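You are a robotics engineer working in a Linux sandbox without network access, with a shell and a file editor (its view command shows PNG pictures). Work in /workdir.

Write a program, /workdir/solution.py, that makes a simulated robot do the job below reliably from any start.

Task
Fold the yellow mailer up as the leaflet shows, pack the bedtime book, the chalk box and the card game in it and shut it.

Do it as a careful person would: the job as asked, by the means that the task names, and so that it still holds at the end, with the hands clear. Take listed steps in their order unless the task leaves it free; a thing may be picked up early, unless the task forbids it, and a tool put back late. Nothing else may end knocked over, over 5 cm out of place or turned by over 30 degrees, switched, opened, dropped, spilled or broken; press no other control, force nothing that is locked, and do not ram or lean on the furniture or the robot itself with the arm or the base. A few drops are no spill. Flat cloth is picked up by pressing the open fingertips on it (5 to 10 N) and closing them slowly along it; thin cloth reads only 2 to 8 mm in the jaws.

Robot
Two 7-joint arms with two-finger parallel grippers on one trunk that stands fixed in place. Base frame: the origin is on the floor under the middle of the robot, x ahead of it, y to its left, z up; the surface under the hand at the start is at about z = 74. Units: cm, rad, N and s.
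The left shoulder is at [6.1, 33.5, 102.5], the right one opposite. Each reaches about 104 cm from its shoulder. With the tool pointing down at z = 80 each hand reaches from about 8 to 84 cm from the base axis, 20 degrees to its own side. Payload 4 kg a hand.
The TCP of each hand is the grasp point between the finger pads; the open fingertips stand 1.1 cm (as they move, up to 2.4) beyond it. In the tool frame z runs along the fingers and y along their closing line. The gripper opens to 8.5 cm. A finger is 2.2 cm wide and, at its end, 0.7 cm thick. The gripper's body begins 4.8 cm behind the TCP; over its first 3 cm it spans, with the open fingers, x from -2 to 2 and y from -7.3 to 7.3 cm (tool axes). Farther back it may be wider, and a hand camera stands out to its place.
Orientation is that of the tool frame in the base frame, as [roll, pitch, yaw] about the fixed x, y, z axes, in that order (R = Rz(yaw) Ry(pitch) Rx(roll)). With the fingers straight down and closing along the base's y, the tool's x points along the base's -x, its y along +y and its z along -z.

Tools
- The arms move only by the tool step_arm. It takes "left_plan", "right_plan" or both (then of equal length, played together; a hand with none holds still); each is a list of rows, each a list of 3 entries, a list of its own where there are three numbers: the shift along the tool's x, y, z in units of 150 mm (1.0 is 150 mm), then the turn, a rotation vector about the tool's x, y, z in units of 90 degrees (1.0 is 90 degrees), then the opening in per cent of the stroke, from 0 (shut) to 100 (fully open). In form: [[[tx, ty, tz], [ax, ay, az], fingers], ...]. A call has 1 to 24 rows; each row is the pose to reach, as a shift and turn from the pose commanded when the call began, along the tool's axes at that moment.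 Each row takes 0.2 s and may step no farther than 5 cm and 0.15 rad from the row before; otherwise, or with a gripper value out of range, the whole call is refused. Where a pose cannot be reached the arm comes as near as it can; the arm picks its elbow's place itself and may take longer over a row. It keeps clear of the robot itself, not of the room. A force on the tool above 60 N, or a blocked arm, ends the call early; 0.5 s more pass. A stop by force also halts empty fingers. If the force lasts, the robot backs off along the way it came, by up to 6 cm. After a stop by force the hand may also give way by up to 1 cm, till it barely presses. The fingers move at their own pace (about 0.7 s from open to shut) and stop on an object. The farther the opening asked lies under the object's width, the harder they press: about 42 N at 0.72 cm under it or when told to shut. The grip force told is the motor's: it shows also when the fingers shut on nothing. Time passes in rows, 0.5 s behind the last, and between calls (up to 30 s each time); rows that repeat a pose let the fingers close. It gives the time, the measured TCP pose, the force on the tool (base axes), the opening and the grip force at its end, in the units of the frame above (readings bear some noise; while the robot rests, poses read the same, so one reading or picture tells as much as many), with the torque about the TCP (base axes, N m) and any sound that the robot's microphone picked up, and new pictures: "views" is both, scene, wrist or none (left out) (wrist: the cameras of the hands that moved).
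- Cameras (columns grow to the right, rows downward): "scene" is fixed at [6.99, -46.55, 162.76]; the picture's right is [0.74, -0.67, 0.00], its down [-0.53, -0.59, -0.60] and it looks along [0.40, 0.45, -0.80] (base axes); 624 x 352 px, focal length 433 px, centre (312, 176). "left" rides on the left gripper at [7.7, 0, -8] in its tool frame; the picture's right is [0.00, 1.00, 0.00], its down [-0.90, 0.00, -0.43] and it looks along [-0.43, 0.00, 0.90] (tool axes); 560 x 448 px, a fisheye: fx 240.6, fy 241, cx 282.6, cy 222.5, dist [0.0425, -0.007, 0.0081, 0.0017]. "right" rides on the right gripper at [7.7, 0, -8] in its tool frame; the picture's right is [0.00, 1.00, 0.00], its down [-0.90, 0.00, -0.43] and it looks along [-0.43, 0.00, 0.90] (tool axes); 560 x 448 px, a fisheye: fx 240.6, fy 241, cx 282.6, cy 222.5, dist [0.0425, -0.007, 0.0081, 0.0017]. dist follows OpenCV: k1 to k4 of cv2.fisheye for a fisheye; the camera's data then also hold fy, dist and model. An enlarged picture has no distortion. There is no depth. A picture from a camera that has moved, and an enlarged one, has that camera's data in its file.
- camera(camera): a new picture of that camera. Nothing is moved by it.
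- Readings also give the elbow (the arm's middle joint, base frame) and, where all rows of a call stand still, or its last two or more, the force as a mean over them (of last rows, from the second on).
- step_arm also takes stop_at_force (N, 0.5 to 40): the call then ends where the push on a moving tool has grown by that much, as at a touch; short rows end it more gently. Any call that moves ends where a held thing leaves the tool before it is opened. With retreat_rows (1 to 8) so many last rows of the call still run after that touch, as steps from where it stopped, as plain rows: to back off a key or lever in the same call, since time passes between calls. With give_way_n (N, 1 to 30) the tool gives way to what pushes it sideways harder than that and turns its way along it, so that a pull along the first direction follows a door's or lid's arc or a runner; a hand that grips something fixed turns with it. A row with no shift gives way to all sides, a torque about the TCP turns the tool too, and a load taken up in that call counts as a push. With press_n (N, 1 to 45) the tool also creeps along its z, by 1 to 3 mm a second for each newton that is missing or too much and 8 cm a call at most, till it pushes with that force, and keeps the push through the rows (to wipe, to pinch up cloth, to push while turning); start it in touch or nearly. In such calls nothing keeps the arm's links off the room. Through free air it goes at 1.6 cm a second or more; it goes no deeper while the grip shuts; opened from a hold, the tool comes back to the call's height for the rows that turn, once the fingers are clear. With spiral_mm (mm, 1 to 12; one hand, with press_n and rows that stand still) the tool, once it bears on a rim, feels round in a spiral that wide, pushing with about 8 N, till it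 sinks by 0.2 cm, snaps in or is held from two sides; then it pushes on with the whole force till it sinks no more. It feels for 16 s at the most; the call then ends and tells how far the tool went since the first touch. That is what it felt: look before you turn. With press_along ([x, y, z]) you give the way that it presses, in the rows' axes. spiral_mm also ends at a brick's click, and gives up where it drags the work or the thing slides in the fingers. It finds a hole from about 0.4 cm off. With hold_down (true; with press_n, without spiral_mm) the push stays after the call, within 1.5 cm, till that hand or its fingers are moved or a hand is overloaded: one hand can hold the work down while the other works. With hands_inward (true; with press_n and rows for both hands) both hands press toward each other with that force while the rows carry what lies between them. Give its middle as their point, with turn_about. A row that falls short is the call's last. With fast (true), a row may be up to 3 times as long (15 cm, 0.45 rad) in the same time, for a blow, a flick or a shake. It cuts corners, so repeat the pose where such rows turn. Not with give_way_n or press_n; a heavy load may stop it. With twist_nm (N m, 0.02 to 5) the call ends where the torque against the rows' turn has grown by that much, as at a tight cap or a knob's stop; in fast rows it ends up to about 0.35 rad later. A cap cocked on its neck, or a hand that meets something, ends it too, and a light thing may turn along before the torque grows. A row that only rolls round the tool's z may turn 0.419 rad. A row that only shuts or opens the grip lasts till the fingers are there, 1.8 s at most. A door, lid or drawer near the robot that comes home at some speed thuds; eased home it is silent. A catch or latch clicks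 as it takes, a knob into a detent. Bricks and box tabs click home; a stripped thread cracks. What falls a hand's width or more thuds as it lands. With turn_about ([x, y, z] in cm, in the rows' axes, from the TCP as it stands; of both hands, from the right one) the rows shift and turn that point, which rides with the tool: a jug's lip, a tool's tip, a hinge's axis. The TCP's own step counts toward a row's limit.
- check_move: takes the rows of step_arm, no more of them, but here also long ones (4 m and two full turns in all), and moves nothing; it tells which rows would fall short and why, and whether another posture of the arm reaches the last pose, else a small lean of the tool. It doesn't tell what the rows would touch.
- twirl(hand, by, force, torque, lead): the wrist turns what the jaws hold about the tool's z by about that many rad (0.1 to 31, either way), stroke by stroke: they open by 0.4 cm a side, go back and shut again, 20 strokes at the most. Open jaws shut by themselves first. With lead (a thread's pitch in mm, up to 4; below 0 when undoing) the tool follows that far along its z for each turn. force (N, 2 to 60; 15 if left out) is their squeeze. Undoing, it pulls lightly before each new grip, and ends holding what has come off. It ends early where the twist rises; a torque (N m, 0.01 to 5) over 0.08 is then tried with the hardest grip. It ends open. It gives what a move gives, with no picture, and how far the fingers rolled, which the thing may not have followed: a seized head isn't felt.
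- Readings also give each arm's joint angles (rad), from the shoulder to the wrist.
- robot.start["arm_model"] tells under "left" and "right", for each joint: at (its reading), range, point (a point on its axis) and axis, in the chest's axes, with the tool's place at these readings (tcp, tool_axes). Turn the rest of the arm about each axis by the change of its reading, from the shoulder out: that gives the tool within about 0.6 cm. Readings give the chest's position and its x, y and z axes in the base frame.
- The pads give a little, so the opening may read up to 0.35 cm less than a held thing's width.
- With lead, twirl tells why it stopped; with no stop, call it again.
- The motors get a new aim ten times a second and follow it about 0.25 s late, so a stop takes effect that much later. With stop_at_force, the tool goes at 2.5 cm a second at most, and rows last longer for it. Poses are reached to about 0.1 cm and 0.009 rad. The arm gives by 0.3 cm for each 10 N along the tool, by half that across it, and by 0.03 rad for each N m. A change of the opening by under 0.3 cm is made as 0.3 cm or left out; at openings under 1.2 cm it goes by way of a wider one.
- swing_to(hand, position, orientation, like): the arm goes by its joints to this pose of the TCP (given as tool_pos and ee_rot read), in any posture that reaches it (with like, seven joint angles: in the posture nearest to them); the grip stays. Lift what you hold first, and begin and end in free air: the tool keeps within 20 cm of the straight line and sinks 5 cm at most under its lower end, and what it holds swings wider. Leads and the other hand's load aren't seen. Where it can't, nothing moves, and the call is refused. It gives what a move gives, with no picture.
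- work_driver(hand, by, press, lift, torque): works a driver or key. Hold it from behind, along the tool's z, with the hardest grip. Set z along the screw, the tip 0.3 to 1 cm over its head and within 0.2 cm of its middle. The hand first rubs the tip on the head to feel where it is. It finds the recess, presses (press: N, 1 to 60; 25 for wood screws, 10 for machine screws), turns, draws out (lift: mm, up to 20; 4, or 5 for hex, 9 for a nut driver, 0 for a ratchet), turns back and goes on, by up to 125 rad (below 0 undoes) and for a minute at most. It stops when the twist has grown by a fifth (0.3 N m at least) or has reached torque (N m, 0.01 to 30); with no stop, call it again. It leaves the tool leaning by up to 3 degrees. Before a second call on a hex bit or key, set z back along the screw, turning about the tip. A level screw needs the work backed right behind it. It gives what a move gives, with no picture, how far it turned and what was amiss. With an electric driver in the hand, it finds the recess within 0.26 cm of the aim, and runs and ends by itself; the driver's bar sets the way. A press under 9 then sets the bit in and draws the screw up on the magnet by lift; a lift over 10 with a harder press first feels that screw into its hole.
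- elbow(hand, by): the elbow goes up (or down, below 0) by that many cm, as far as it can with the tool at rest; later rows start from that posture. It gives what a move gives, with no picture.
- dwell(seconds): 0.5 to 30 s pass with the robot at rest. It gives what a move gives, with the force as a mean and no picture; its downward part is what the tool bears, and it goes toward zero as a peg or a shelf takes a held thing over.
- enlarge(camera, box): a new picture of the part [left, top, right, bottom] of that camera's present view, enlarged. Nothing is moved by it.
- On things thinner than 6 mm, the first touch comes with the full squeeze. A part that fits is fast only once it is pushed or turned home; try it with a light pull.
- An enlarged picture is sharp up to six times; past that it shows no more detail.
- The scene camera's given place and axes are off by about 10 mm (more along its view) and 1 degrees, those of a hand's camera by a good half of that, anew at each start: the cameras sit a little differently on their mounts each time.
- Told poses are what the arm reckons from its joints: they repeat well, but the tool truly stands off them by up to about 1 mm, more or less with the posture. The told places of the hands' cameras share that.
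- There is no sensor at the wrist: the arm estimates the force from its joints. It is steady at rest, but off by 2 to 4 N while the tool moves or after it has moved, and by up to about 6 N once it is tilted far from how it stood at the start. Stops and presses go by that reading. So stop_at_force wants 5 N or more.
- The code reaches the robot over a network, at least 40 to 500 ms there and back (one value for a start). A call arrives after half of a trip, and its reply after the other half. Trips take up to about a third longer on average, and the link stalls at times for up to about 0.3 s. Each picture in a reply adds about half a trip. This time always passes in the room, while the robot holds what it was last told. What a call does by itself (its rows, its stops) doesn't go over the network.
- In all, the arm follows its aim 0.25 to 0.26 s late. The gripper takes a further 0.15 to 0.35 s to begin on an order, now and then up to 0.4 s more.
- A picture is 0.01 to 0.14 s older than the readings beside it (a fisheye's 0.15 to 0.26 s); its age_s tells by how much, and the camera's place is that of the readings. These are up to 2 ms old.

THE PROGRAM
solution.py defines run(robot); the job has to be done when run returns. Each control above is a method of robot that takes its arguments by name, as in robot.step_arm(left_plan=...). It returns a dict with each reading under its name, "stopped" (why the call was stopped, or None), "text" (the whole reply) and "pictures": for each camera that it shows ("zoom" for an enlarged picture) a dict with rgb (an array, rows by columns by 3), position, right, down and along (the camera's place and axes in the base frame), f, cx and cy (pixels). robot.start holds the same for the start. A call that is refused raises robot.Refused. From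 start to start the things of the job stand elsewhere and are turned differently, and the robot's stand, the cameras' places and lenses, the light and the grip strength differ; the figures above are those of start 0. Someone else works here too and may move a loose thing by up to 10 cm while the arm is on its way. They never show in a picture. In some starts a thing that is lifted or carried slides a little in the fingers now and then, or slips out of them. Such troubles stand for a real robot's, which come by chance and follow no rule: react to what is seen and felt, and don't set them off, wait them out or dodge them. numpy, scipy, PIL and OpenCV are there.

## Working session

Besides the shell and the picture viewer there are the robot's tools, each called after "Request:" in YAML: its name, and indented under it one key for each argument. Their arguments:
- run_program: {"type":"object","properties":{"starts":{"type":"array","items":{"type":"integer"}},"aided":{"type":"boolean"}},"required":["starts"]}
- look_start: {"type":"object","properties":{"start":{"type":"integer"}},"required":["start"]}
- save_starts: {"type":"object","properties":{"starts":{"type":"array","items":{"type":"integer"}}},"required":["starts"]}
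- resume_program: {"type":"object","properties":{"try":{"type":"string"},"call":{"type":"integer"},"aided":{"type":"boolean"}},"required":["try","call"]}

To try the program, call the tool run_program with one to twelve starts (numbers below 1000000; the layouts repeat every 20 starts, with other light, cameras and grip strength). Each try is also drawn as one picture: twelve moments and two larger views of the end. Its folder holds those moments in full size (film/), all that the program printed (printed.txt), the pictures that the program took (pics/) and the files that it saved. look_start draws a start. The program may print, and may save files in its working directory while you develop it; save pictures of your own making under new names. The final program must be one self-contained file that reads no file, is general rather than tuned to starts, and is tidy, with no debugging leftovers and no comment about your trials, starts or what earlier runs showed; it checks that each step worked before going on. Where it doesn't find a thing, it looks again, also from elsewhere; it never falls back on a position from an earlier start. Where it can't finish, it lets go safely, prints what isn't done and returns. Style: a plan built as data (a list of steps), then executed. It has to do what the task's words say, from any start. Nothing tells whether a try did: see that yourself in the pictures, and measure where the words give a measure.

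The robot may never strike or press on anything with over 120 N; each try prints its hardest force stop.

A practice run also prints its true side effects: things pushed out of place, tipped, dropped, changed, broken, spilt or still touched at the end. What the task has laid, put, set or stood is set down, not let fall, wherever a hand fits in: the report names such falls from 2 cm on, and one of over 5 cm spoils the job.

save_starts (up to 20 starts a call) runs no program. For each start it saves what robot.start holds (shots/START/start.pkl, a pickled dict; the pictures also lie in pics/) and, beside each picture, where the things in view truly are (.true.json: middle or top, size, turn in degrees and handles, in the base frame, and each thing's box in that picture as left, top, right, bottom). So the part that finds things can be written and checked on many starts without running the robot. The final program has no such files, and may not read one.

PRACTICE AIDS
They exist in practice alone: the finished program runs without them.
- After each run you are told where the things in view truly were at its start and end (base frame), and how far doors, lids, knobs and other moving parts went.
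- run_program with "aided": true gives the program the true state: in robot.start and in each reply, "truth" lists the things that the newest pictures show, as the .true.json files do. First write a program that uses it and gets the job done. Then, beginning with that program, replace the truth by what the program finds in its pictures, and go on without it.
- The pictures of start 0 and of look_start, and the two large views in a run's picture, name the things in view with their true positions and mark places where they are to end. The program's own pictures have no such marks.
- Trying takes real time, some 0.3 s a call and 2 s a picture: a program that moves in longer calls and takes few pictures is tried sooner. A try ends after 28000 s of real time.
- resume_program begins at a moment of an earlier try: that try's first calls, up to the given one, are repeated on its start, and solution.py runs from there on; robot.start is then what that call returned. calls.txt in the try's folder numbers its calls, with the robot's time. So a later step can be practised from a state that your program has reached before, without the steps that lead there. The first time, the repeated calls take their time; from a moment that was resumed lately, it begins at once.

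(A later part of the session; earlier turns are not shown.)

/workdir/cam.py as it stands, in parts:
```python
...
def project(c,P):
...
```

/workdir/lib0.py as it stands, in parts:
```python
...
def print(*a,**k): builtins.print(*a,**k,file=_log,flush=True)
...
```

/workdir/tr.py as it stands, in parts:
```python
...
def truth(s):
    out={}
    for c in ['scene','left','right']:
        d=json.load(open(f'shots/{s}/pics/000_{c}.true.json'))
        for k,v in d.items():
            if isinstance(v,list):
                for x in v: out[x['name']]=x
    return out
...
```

```bash
cd /workdir && ls && cat lib0.py && cat e.py
```

```text
cam.py
e.py
geo.py
lg
lib0.py
mont.py
pics
runs
shots
solution.py
start0
tr.py
import numpy as np, pickle, time, cv2
from PIL import Image
from scipy.spatial.transform import Rotation as Rot
np.set_printoptions(precision=2,suppress=True,linewidth=200)
_log=open('log.txt','w')
import builtins
def print(*a,**k): builtins.print(*a,**k,file=_log,flush=True)
A=lambda *x: np.array(x,float)
def unit(v):
    v=np.asarray(v,float); return v/np.linalg.norm(v)
def rot(axis,deg): return Rot.from_rotvec(unit(axis)*np.radians(deg)).as_matrix()
def frame(z,x):
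    z=unit(z); x=np.asarray(x,float); x=unit(x-z*(x@z)); return np.column_stack([x,np.cross(z,x),z])
class Bot:
    def __init__(s,robot):
        s.r=robot; s.last=robot.start; s.cmd={}; s.n=0
        for h in('left','right'):
            s.sync(h); s.cmd[h][2]=min(100,max(0,s.last[h+'_finger_gap']/8.5*100))
    def meas(s,h):
        return np.array(s.last[h+'_tool_pos'],float),Rot.from_euler('xyz',s.last[h+'_ee_rot']).as_matrix()
    def sync(s,h):
        p,R=s.meas(h); s.cmd[h]=[p,R,s.cmd[h][2] if h in s.cmd else 100]
    def rows(s,h,wps,step=4.0,turn=0.13):
        p,R,g=s.cmd[h]; out=[]
        for w in wps:
            q,Q,gg=w[:3]
            q=p if q is None else np.asarray(q,float); Q=R if Q is None else Q; gg=g if gg is None else gg
            rv=Rot.from_matrix(R.T@Q).as_rotvec()
            st=w[3] if len(w)>3 else step
            n=int(max(1,np.ceil(np.linalg.norm(q-p)/st-1e-6),np.ceil(np.linalg.norm(rv)/turn)))
            for i in range(1,n+1):
                out.append((p+(q-p)*i/n,R@Rot.from_rotvec(rv*i/n).as_matrix(),gg))
            p,R,g=q,Q,gg
        return out
    def go(s,left=None,right=None,step=4.0,views=None,**kw):
        rs={h:s.rows(h,w,step) for h,w in(('left',left),('right',right)) if w}
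        n=max(len(v) for v in rs.values())
        for v in rs.values(): v+= [v[-1]]*(n-len(v))
        for i in range(0,n,24):
            args=dict(kw)
            for h,v in rs.items():
                p,R,g=s.cmd[h]
                args[h+'_plan']=[[(R.T@(q-p)/15).tolist(),(Rot.from_matrix(R.T@Q).as_rotvec()/(np.pi/2)).tolist(),float(gg)] for q,Q,gg in v[i:i+24]]
                s.cmd[h]=list(v[i:i+24][-1])
            if views and i+24>=n: args['views']=views
            s.last=s.r.step_arm(**args); s.n+=1
            extra=[l for l in s.last['text'].split('\n') if not l.startswith(('left_','right_','chest','clock')) and 'joints allow' not in l]
            if extra: print('  #',s.n,extra)
            for h in rs:
                if h+' hand out of reach' in s.last['text'] or np.linalg.norm(s.meas(h)[0]-s.cmd[h][0])>1.5: s.sync(h); return False
            if s.last['stopped']:
                for h in rs: s.sync(h)
                return False
        return True
    def tell(s,tag='',hands=('left','right'),keys=None):
        print('[%d] %s'%(s.n,tag),end=' ')
        for h in hands:
            p,R=s.meas(h)
            print(h[0].upper(),'e',p-s.cmd[h][0],'F',s.last[h+'_force'],'gap',s.last[h+'_finger_gap'],end=' ')
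        s.truth(None,keys=keys)
    def truth(s,cam='scene',show=True,keys=None):
        r=s.r.camera(camera=cam) if cam else s.last
        if cam: s.n+=1
        t={x['name'].replace('yellow mailer ',''):x for x in r.get('truth',[])}
        if show:
            m=t.get('yellow mailer')
            d={''.join(w[0] for w in k.split()):x['now'] for k,x in t.items() if 'now' in x}
            print('T',(m['centre'],m['yaw'],m['tilt']) if m else None,' '.join('%s=%d'%(k,v) for k,v in sorted(d.items()) if v))
        return t
    def zoom(s,P,size,name,cam='scene'):
        c=s.r.camera(camera=cam)['pictures'][cam] if (cam!='scene' or not hasattr(s,'sc')) else s.sc
        if cam!='scene' or not hasattr(s,'sc'): s.n+=1
        if cam=='scene': s.sc=c
        d=np.asarray(P)-c['position']; z=d@c['along']
        x=c['cx']+c['f']*(d@c['right'])/z; y=c['cy']+c['f']*(d@c['down'])/z; r=size/2*c['f']/z
        H,W=c['rgb'].shape[:2]
        p=s.r.enlarge(camera=cam,box=[int(max(0,x-r)),int(max(0,y-r)),int(min(W,x+r)),int(min(H,y+r))]); s.n+=1
        Image.fromarray(p['pictures']['zoom']['rgb']).save('z_%s.png'%name)
        return p
class Box:
    def __init__(s,c,yaw):
        s.c=A(c[0],c[1],74.0); s.R=rot([0,0,1],yaw+90)
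    def p(s,*x): return s.c+s.R@np.asarray(x if len(x)==3 else x[0],float)
    def tip(s,p,z,x,g=0,step=None,off=(0,0,2.4)):
        R=s.R@frame(z,x); w=(s.p(p)-R@A(*off),R,g)
        return w+((step,) if step else ())
cs=lambda a:(np.cos(np.radians(a)),np.sin(np.radians(a)))
UP=A(0,0,1); D=(0,0,-1); LL=['left']; RR=['right']
def getbox(b):
    m=b.truth(None,False)['yellow mailer']; return Box(m['centre'],m['yaw'])
def run(robot):
    b=Bot(robot); B=getbox(b); X=(-1,0,0)
    var=0 if B.c[1]>12 else 1
    def lift(hand,H,out,L,x,lean,depth=0.6,zt=-0.2):
        H=A(*H); out=A(*out); c,s=cs(lean); z=-UP*c-out*s
        R=frame(z,x); sg=np.sign(R[:,1]@out)
        off=(0,sg*4.25,1.1+0.7*abs(s)*(lean>0))
        def arc(a,r,z0=0.15,st=1.5):
            c,s=cs(a); return B.tip(H+out*(r*c+0.15*s)+UP*(z0+r*s-min(0,0.15*c)),z,x,100,st,off)
        go=lambda w:b.go(**{hand:w})
        go([arc(0,L+1,9,4),arc(0,L+1,0.8,3),arc(0,L+1,zt,0.4),arc(0,L-depth,zt,0.3)]); b.tell('in',[hand])
        go([arc(a,L-depth,zt,0.3) for a in (5,10)]); b.tell('10',[hand])
        go([arc(a,L-depth,zt) for a in range(15,46,10)]); b.tell('45',[hand])
        return arc,go
    ZL=(0,-0.5,-0.866)
    b.go(left=[B.tip((9,0,2),(-0.3,-0.4,-0.866),X,0),B.tip((9,0,-0.7),(-0.3,-0.4,-0.866),X,0,0.5)]); b.tell('press')
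    arc,go=lift('right',(-6.15,-3,0),(-1,0,0),7.0,(0,1,0),(2,8)[var])
    go([arc(60,6.7,-0.2),arc(75,6.5,-0.2),arc(90,5.5)]); b.tell('90',RR)
    go([arc(60,6.5,-1),arc(20,9)]); b.tell('rel',RR)
    go([arc(50,6.8,-1),arc(70,6.8,-1)]+[arc(a,5.5) for a in (90,110,130,150,170,178)]); b.tell('178',RR)
    go([arc(a,5.5) for a in (160,130,100,70)]+[arc(50,8),arc(70,11)]); b.tell('rel',RR)
    B=getbox(b)
    b.go(left=[B.tip((9,0,3),(-0.3,-0.4,-0.866),X,0),B.tip((20,5,3),ZL,X,0),B.tip((20,5,-0.7),ZL,X,0,0.5)]); b.tell('press')
    arc,go=lift('right',(20.5,-8.7,0),(0,-1,0),6.25,X,(2,8)[var])
    go([arc(60,6,-0.2),arc(75,5.8,-0.2),arc(90,5)]); b.tell('90',RR)
    G=lambda u,z,g,a=0:B.tip((u,-8.7,z),rot((0,-1,0),a)@A(0,0,-1),X,g,1.5,(0,0,1.4))
    b.go(left=[B.tip((20,5,3),ZL,X,0),B.tip((0,7,3),ZL,X,0),B.tip((0,7,-0.7),ZL,X,0,0.5)]); b.tell('press')
    go([G(20,3.5,100)]+[G(20,3.5,0)]*5); b.tell('grip',RR)
    for a in (10,20,30,45,60,75,90):
        p=A(6.15,0,0.15)+rot((0,-1,0),a)@A(20-6.15,0,3.35)
        go([G(p[0],p[2],0,min(a,30))]); b.tell('a%d'%a,RR)
    b.zoom(B.p(5,0,8),45,'a')
    go([(None,None,100)]*4+[B.tip((p[0],-12,p[2]+6),D,X,100)]); b.tell('rel',RR)
    b.zoom(B.p(5,0,8),45,'b')
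```

View /workdir/start0/pics/000_scene.png

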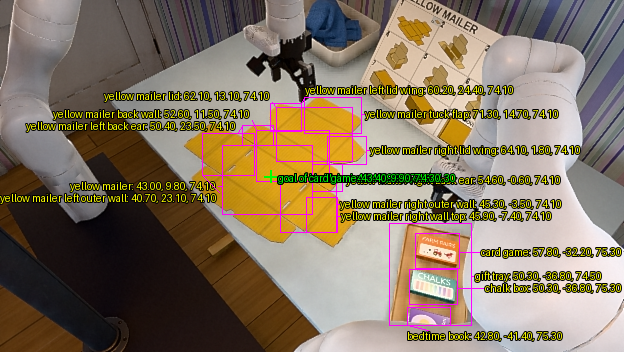

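```bash
cd /workdir && cat tr.py cam.py geo.py | head -120; python3 -c "
from tr import truth
for s in range(20):
    t=truth(s)
    print(s,[(k,[round(x) for x in (v.get('centre') or v.get('top'))],v.get('yaw')) for k,v in t.items() if not k.startswith('yellow mailer ') and k not in('bedtime book','chalk box','card game') and 'goal' not in k])
"
```

```text
import json,sys
def truth(s):
    out={}
    for c in ['scene','left','right']:
        d=json.load(open(f'shots/{s}/pics/000_{c}.true.json'))
        for k,v in d.items():
            if isinstance(v,list):
                for x in v: out[x['name']]=x
    return out
if __name__=='__main__':
    import pickle
    for s in range(20):
        t=truth(s)
        st=pickle.load(open(f'shots/{s}/start.pkl','rb'))
        print('---',s,st['left_tool_pos'],st['right_tool_pos'],st['chest position'],st['pictures']['scene']['position'])
        for k,x in t.items():
            if 'size' in x: print('  ',k,x.get('centre',x.get('top')),x['size'],x['yaw'],x.get('foot_top_z'))
        print('  ',[k.replace('yellow mailer ','') for k,x in t.items() if 'size' not in x])
import numpy as np, cv2
def project(c,P):
    d=np.asarray(P,float)-c['position']
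    x,y,z=d@np.asarray(c['right']),d@np.asarray(c['down']),d@np.asarray(c['along'])
    if c.get('model')=='fisheye':
        r=np.hypot(x,y)+1e-9; th=np.arctan2(r,z); k=c['dist']; t2=th*th
        s=th*(1+t2*(k[0]+t2*(k[1]+t2*(k[2]+t2*k[3]))))/r
    else: s=1/z
    return np.stack([c['cx']+c['f']*x*s,c['cy']+c.get('fy',c['f'])*y*s],-1)
from tr import truth
import numpy as np, collections
acc=collections.defaultdict(lambda:collections.defaultdict(list))
for s in range(20):
    t=truth(s); m=t['yellow mailer']; a=np.radians(m['yaw']+90)
    R=np.array([[np.cos(a),-np.sin(a),0],[np.sin(a),np.cos(a),0],[0,0,1]]); c=np.array(m['centre']);c[2]=74
    for k,x in t.items():
        if 'pivot' in x:
            acc[k]['c'].append(R.T@(x['centre']-c)); acc[k]['p'].append(R.T@(x['pivot']-c)); acc[k]['a'].append(R.T@x['axis'])
            if 'handles' in x: acc[k]['h'].append(R.T@(x['handles'][0]-c))
            acc[k]['so'].append(x['shut_open']); acc[k]['now'].append([abs(x['now'])])
np.set_printoptions(precision=2,suppress=True)
for k,v in sorted(acc.items()): print(k[14:],len(v['c']),{a:np.mean(b,0).round(2).tolist() for a,b in v.items()})
0 [('yellow mailer', [43, 10, 74], -80.0), ('gift tray', [50, -37, 74], -58.0)]
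1 [('yellow mailer', [44, 12, 74], -119.0), ('gift tray', [50, -31, 74], 19.0)]
2 [('yellow mailer', [55, 21, 74], -54.0), ('gift tray', [65, -21, 74], -93.0)]
3 [('yellow mailer', [44, 18, 74], -79.0), ('gift tray', [51, -17, 74], -63.0)]
4 [('yellow mailer', [50, 13, 74], -29.0), ('gift tray', [59, -29, 74], -53.0)]
5 [('yellow mailer', [51, 21, 74], -55.0)]
6 [('yellow mailer', [40, 16, 74], -91.0), ('gift tray', [42, -21, 74], -63.0)]
7 [('yellow mailer', [52, 11, 74], -85.0), ('gift tray', [69, -26, 74], -91.0)]
8 [('yellow mailer', [51, 14, 74], -113.0), ('gift tray', [52, -26, 74], -135.0)]
9 [('yellow mailer', [47, 18, 74], -91.0)]
10 [('yellow mailer', [44, 7, 74], -98.0)]
11 [('yellow mailer', [51, 26, 74], -133.0), ('gift tray', [56, -13, 74], 79.0)]
12 [('yellow mailer', [48, 20, 74], -104.0), ('gift tray', [51, -17, 74], -71.0)]
13 [('yellow mailer', [41, 15, 74], -125.0), ('gift tray', [36, -28, 74], -152.0)]
14 [('yellow mailer', [43, 14, 74], -139.0), ('gift tray', [48, -24, 74], -96.0)]
15 [('yellow mailer', [39, 12, 74], -80.0), ('gift tray', [51, -22, 74], 136.0)]
16 [('yellow mailer', [55, 3, 74], -57.0), ('gift tray', [70, -32, 74], -103.0)]
17 [('yellow mailer', [42, 24, 74], -28.0), ('gift tray', [40, -18, 74], -78.0)]
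18 [('yellow mailer', [50, 21, 74], -63.0)]
19 [('yellow mailer', [45, 13, 74], -32.0), ('gift tray', [57, -33, 74], 0.0)]
```

```bash
cd /workdir && cat > rect.py <<'E'
import pickle,numpy as np,cv2
from cam import project
from PIL import Image
ims=[]
for s in range(20):
    st=pickle.load(open(f'shots/{s}/start.pkl','rb'))
    k=2.2
    xs=np.arange(110,10,-1/k); ys=np.arange(85,-55,-1/k)
    X,Y=np.meshgrid(xs,ys,indexing='ij'); P=np.dstack([X,Y,X*0+74])
    c=st['pictures']['scene']; uv=(project(c,P)-0.5).astype(np.float32)
    im=cv2.remap(c['rgb'],uv[...,0],uv[...,1],cv2.INTER_LINEAR)
    px=lambda x,y:(int((85-y)*k),int((110-x)*k))
    X0,Y0=43,27
    pts=[(-13.15,15.15),(-6,15.15),(-6,25),(6,25),(6,15.15),(25,15),(25,8.2),(31.9,8.2)]
    pts=pts+[(u,-v) for u,v in pts[::-1]]
    cv2.polylines(im,[np.array([px(X0+u,Y0+v) for u,v in pts])],True,(255,0,0),1)
    cv2.putText(im,str(s),(3,14),0,0.5,(0,255,0),2)
    ims.append(im)
Image.fromarray(np.vstack([np.hstack(ims[i:i+5]) for i in range(0,20,5)])).save('pics/rect.png')
E
python3 rect.py
```

```text
(no output)
```

View /workdir/pics/rect.png

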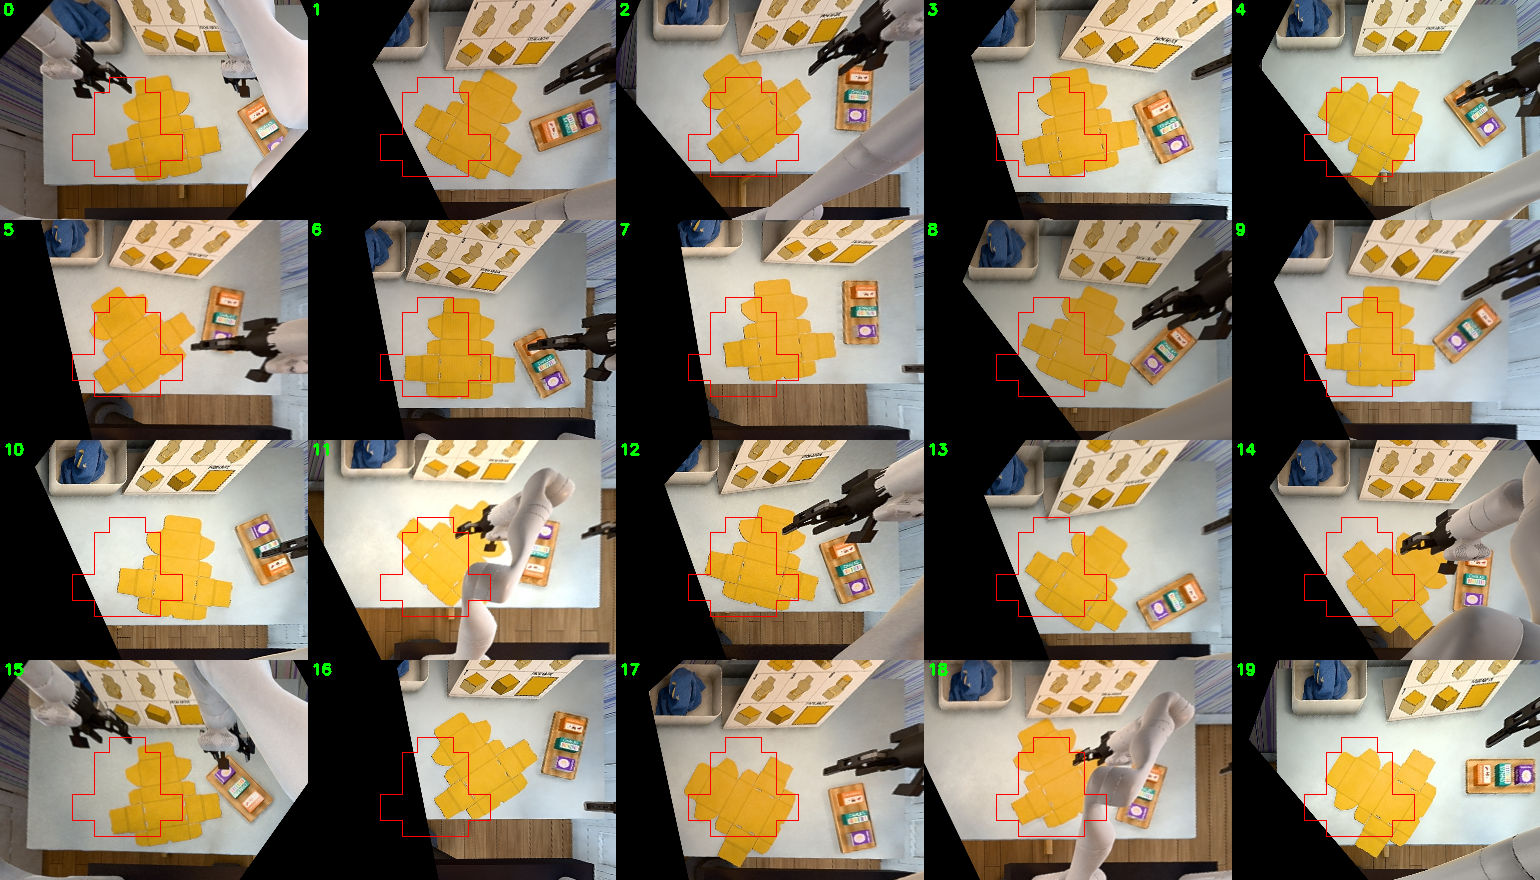

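```bash
cd /workdir && ls -la pics | head -30; ls runs; ls runs/002_start0 runs/002_start0/pics | head -40
```

```text
total 9844
drwxr-xr-x 2 agent agent    4096 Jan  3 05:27 .
drwxr-xr-x 6 agent agent    4096 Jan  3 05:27 ..
-rw-r--r-- 1 agent agent 3422315 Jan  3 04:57 all0.png
-rw-r--r-- 1 agent agent 3648623 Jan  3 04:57 all1.png
-rw-r--r-- 1 agent agent 1221658 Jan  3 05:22 m.png
-rw-r--r-- 1 agent agent 1770331 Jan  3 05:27 rect.png
002_start1
003_start9
004_start9
005_start9
006_start9
007_start9
008_start9
009_start10
009_start6
009_start9
010_start10
010_start9ls: cannot access 'runs/002_start0': No such file or directory
ls: cannot access 'runs/002_start0/pics': No such file or directory
```

```bash
cd /workdir && ls runs/002_start1 runs/002_start1/pics; cat runs/002_start1/calls.txt | cut -c1-150
```

```text
runs/002_start1:
calls.txt
film
film.png
pics
printed.txt
solution.py
z_blank.png
z_hand.png
z_l1.png
z_l2.png
z_l3.png
z_l4.png
z_l5.png
z_leaf.png
z_w0.png

runs/002_start1/pics:
000_left.json
000_left.png
000_right.json
000_right.png
000_scene.json
000_scene.png
001_zoom.json
001_zoom.png
002_zoom.json
002_zoom.png
003_zoom.json
003_zoom.png
004_zoom.json
004_zoom.png
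005_zoom.json
005_zoom.png
006_zoom.json
006_zoom.png
007_zoom.json
007_zoom.png
008_zoom.json
008_zoom.png
009_zoom.json
009_zoom.png
1 0.2 s enlarge
2 0.7 s enlarge
3 1.4 s enlarge
4 2.0 s enlarge
5 2.7 s enlarge
6 3.3 s enlarge
7 3.9 s enlarge
8 4.4 s enlarge
9 5.0 s enlarge
```

```bash
cd /workdir && cat > rect2.py <<'E'
import json,numpy as np,cv2
from cam import project
from PIL import Image
from tr import truth
m=truth(1)['yellow mailer']; a=np.radians(m['yaw']+90)
R=np.array([[np.cos(a),-np.sin(a),0],[np.sin(a),np.cos(a),0],[0,0,1]]); c0=np.array(m['centre']);c0[2]=74.3
for i in range(1,10):
    d=json.load(open(f'runs/002_start1/pics/00{i}_zoom.json')); print(i,{k:v for k,v in d.items() if k in('position','f','cx','cy')})
E
python3 rect2.py; cat runs/002_start1/solution.py | tail -25
```

```text
1 {'position': [17.82, 64.94, 140.98], 'f': 714.9, 'cx': 535.7, 'cy': 250.7}
2 {'position': [17.82, 64.94, 140.98], 'f': 1628.3, 'cx': 1062.9, 'cy': 414.6}
3 {'position': [17.82, 64.94, 140.98], 'f': 1628.3, 'cx': 828.3, 'cy': 551.5}
4 {'position': [17.82, 64.94, 140.98], 'f': 1465.5, 'cx': 864.6, 'cy': 267.5}
5 {'position': [17.82, 64.94, 140.98], 'f': 1465.5, 'cx': 671.0, 'cy': 337.9}
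6 {'position': [17.82, 64.94, 140.98], 'f': 1465.5, 'cx': 794.2, 'cy': 161.9}
7 {'position': [17.82, 64.94, 140.98], 'f': 814.1, 'cx': 355.0, 'cy': 50.8}
8 {'position': [17.82, 64.94, 140.98], 'f': 977.0, 'cx': 293.2, 'cy': 413.0}
9 {'position': [37.04, 11.21, 113.04], 'f': 164.1, 'cx': 351.9, 'cy': 351.9}
import numpy as np, pickle, time
from PIL import Image
def run(robot):
    out={}
    for n,(c,b) in dict(leaf=('scene',[60,30,260,235]),l1=('scene',[70,70,170,160]),l2=('scene',[130,35,230,125]),l3=('scene',[100,100,210,200]),l4=('scene',[160,80,260,180]),l5=('scene',[120,130,230,230]),
        blank=('scene',[170,150,410,330]),hand=('scene',[240,0,400,150]),
        w0=('left',[100,0,460,290]),
        ).items():
        r=robot.enlarge(camera=c,box=b)
        p=r['pictures']['zoom']
        print(n,{a:(b if a!='rgb' else b.shape) for a,b in p.items()}, list(r.keys()))
        Image.fromarray(p['rgb']).save(f'z_{n}.png')
    print(r['text'])
    print(r.get('truth'))
```

View /workdir/runs/002_start1/z_leaf.png

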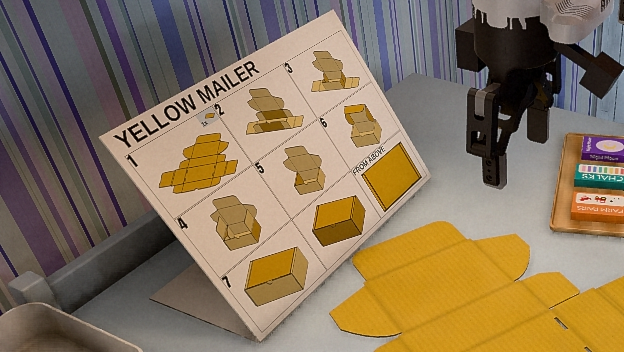

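```bash
cd /workdir && cat >> rect2.py <<'E'
ims=[]
for i in (7,9):
    c=json.load(open(f'runs/002_start1/pics/00{i}_zoom.json')); rgb=np.array(Image.open(f'runs/002_start1/pics/00{i}_zoom.png').convert('RGB'))
    k=16; U,V=np.meshgrid(np.arange(35,-16,-1/k),np.arange(28,-28,-1/k),indexing='ij')
    P=np.dstack([U,V,U*0])@R.T+c0; uv=(project(c,P)-0.5).astype(np.float32)
    im=cv2.remap(rgb,uv[...,0],uv[...,1],cv2.INTER_CUBIC)
    for u in range(-15,35,5):
        for v in range(-25,26,5): cv2.circle(im,(int((28-v)*k),int((35-u)*k)),1,(255,0,0),-1)
    ims.append(im)
Image.fromarray(np.hstack(ims)).save('pics/m.png')
E
python3 rect2.py >/dev/null
```

```text
(no output)
```

View /workdir/pics/m.png

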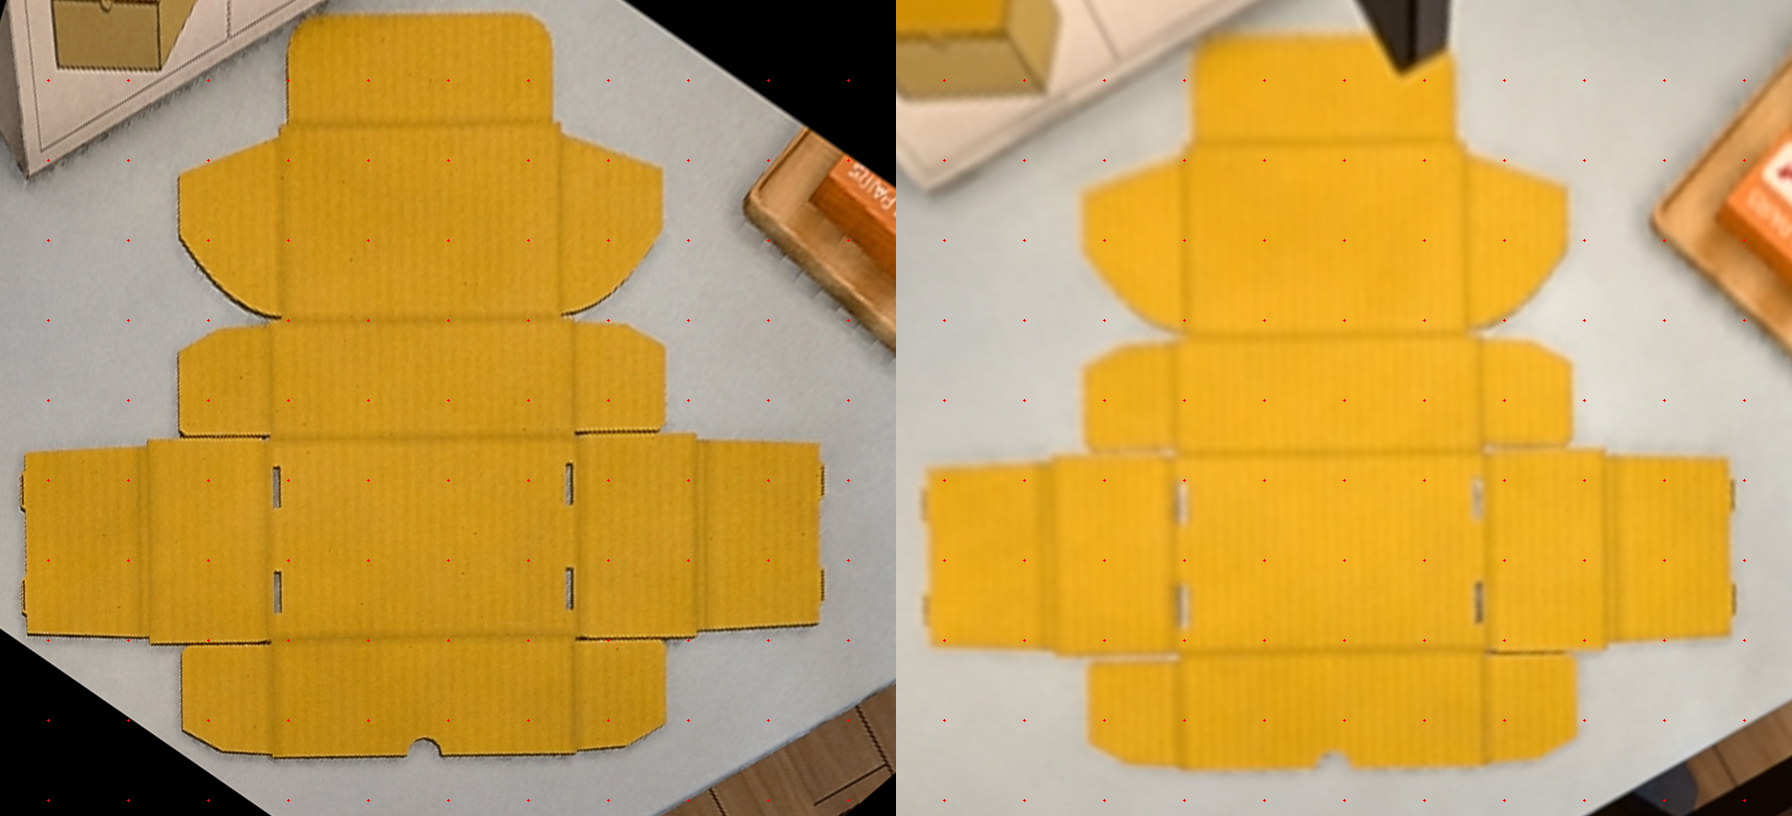

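```bash
cd /workdir && python3 geo.py | cut -c1-150; python3 -c "
import pickle
st=pickle.load(open('shots/0/start.pkl','rb'))
import pprint; pprint.pprint(st['arm_model'],width=200,compact=True)
from tr import truth
t=truth(0)
for k in ('yellow mailer','bedtime book','chalk box','card game','gift tray','yellow mailer lid'): print(t.get(k))
print([v for k,v in t.items() if 'goal' in k])
"
```

```text
back wall 20 {'c': [9.82, 0.02, 0.1], 'p': [6.14, 0.02, 0.1], 'a': [0.0, -1.0, 0.0], 'so': [90.0, 0.0], 'now': [0.0]}
front wall 18 {'c': [-9.78, -0.02, 0.1], 'p': [-6.15, -0.02, 0.1], 'a': [-0.0, 1.0, 0.0], 'so': [90.0, 0.0], 'now': [0.0]}
left back ear 19 {'c': [9.64, 12.29, 0.1], 'p': [9.85, 9.51, 0.1], 'a': [1.0, 0.0, 0.0], 'h': [9.24, 14.46, 0.1], 'so': [90.0, 0.0], 'now': [0.0]}
left front ear 15 {'c': [-9.72, 12.24, 0.1], 'p': [-9.9, 9.47, 0.1], 'a': [1.0, 0.0, 0.0], 'h': [-9.32, 14.41, 0.1], 'so': [90.0, 0.0], 'now': [0.0]}
left inner wall 10 {'c': [-0.05, 21.42, 0.1], 'p': [-0.04, 17.81, 0.1], 'a': [1.0, 0.0, 0.0], 'h': [-0.04, 24.27, 0.1], 'so': [90.0, 0.0], 'now': [0.0
left lid wing 8 {'c': [19.44, 11.46, 0.1], 'p': [19.27, 8.73, 0.1], 'a': [1.0, 0.0, 0.0], 'h': [20.64, 14.32, 0.1], 'so': [90.0, 0.0], 'now': [0.0]}
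left outer wall 17 {'c': [-0.04, 13.5, 0.1], 'p': [-0.02, 9.84, 0.1], 'a': [1.0, 0.0, 0.0], 'so': [90.0, 0.0], 'now': [0.0]}
left wall top 14 {'c': [-0.04, 17.5, 0.1], 'p': [-0.03, 17.13, 0.1], 'a': [1.0, 0.0, 0.0], 'so': [90.0, 0.0], 'now': [0.0]}
lid 12 {'c': [19.43, 0.03, 0.1], 'p': [13.45, 0.03, 0.1], 'a': [0.0, -1.0, 0.0], 'so': [90.0, 0.0], 'now': [0.0]}
right back ear 13 {'c': [9.68, -12.24, 0.1], 'p': [9.86, -9.46, 0.1], 'a': [-1.0, -0.0, 0.0], 'h': [9.28, -14.42, 0.1], 'so': [90.0, 0.0], 'now': [0.0
right front ear 13 {'c': [-9.64, -12.29, 0.1], 'p': [-9.87, -9.53, 0.1], 'a': [-1.0, -0.0, 0.0], 'h': [-9.24, -14.47, 0.1], 'so': [90.0, 0.0], 'now': 
right inner wall 7 {'c': [0.06, -21.39, 0.1], 'p': [0.03, -17.83, 0.1], 'a': [-1.0, -0.0, 0.0], 'h': [0.07, -24.25, 0.1], 'so': [90.0, 0.0], 'now': [0
right lid wing 8 {'c': [19.45, -11.42, 0.1], 'p': [19.28, -8.64, 0.1], 'a': [-1.0, -0.0, 0.0], 'h': [20.66, -14.26, 0.1], 'so': [90.0, 0.0], 'now': [0
right outer wall 17 {'c': [0.05, -13.51, 0.1], 'p': [0.03, -9.83, 0.1], 'a': [-1.0, -0.0, 0.0], 'so': [90.0, 0.0], 'now': [0.0]}
right wall top 11 {'c': [0.04, -17.48, 0.1], 'p': [0.04, -17.12, 0.1], 'a': [-1.0, -0.0, 0.0], 'so': [90.0, 0.0], 'now': [0.0]}
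tuck flap 2 {'c': [28.75, 0.06, 0.1], 'p': [25.39, 0.04, 0.1], 'a': [0.0, -1.0, 0.0], 'h': [31.19, 0.09, 0.1], 'so': [90.0, 0.0], 'now': [0.0]}
{'left': {'at': [0.13998, 0.61209, -0.51766, 1.32139, 0.30194, 1.28421, 2.47802],
          'axis': [[0.0, 0.0, -1.0], [0.1395, 0.9902, 0.0], [0.569, -0.0802, 0.8185], [0.5222, 0.804, -0.2843], [0.7561, -0.5907, -0.2818], [0.6159, 0.7878, 0.001], [0.0014, 0.0002, -1.0]],
          'point': [[6.0, 33.0, -12.84], [6.08, 33.53, 0.0], [18.13, 32.48, 17.22], [29.77, 30.28, 34.62], [45.2, 17.45, 28.93], [53.19, 11.18, 25.94], [53.21, 11.17, 9.19]],
          'range': [[-3.05433, 3.05433], [-2.19911, 2.19911], [-3.05433, 3.05433], [0.03491, 2.53073], [-3.05433, 3.05433], [-2.04204, 2.04204], [-3.05433, 3.05433]],
          'slides': [False, False, False, False, False, False, False],
          'tcp': [53.23, 11.18, -5.01],
          'tool_axes': [[-1.0, 0.0, -0.0014], [0.0, 1.0, 0.0002], [0.0014, 0.0002, -1.0]]},
 'right': {'at': [-0.67509, 0.67701, -1.13673, 1.49976, 0.62081, 1.3624, 2.63475],
           'axis': [[0.0, 0.0, 1.0], [0.625, 0.7807, 0.0], [-0.4891, 0.3915, -0.7795], [-0.2893, 0.7702, 0.5684], [-0.8555, -0.4744, 0.2074], [-0.4851, 0.8745, -0.0008], [0.0001, 0.0009, 1.0]],
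           'point': [[6.0, -33.0, -12.84], [5.66, -33.42, 0.0], [15.55, -42.15, 16.4], [25.66, -49.9, 33.16], [43.31, -39.52, 29.2], [52.36, -34.48, 27.0], [52.35, -34.48, 10.25]],
           'range': [[-3.05433, 3.05433], [-2.19911, 2.19911], [-3.05433, 3.05433], [0.03491, 2.53073], [-3.05433, 3.05433], [-2.04204, 2.04204], [-3.05433, 3.05433]],
           'slides': [False, False, False, False, False, False, False],
           'tcp': [52.35, -34.5, -3.95],
           'tool_axes': [[-1.0, 0.0004, 0.0001], [0.0004, 1.0, -0.0009], [-0.0001, -0.0009, -1.0]]}}
{'name': 'yellow mailer', 'centre': [43.0, 9.8, 74.1], 'size': [19.6, 12.3, 0.3], 'yaw': -80.0, 'tilt': 0, 'foot_top_z': [74.0, 74.3], 'box': [475, 75, 572, 189]}
{'name': 'bedtime book', 'centre': [42.8, -41.4, 75.3], 'size': [5.6, 8.0, 1.6], 'yaw': 32.0, 'tilt': 0, 'foot_top_z': [74.5, 76.1], 'box': [193, 71, 273, 145]}
{'name': 'chalk box', 'centre': [50.3, -36.8, 75.3], 'size': [9.2, 4.8, 1.6], 'yaw': -58.0, 'tilt': 0, 'foot_top_z': [74.5, 76.1], 'box': [232, 130, 312, 198]}
{'name': 'card game', 'centre': [57.8, -32.2, 75.3], 'size': [8.8, 5.6, 1.6], 'yaw': -58.0, 'tilt': 0, 'foot_top_z': [74.5, 76.1], 'box': [269, 182, 342, 246]}
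{'name': 'gift tray', 'centre': [50.3, -36.8, 74.5], 'size': [15.0, 29.0, 1.0], 'yaw': -58.0, 'tilt': 0, 'foot_top_z': [74.0, 75.0], 'box': [163, 46, 364, 261]}
{'name': 'yellow mailer lid', 'centre': [62.1, 13.1, 74.1], 'moves': 'turns', 'axis': [0.17, -0.99, 0.0], 'pivot': [56.2, 12.1, 74.1], 'now': -0.0, 'shut_open': [90.0, 0.0], 'box': [478, 197, 544, 265]}
[]
```

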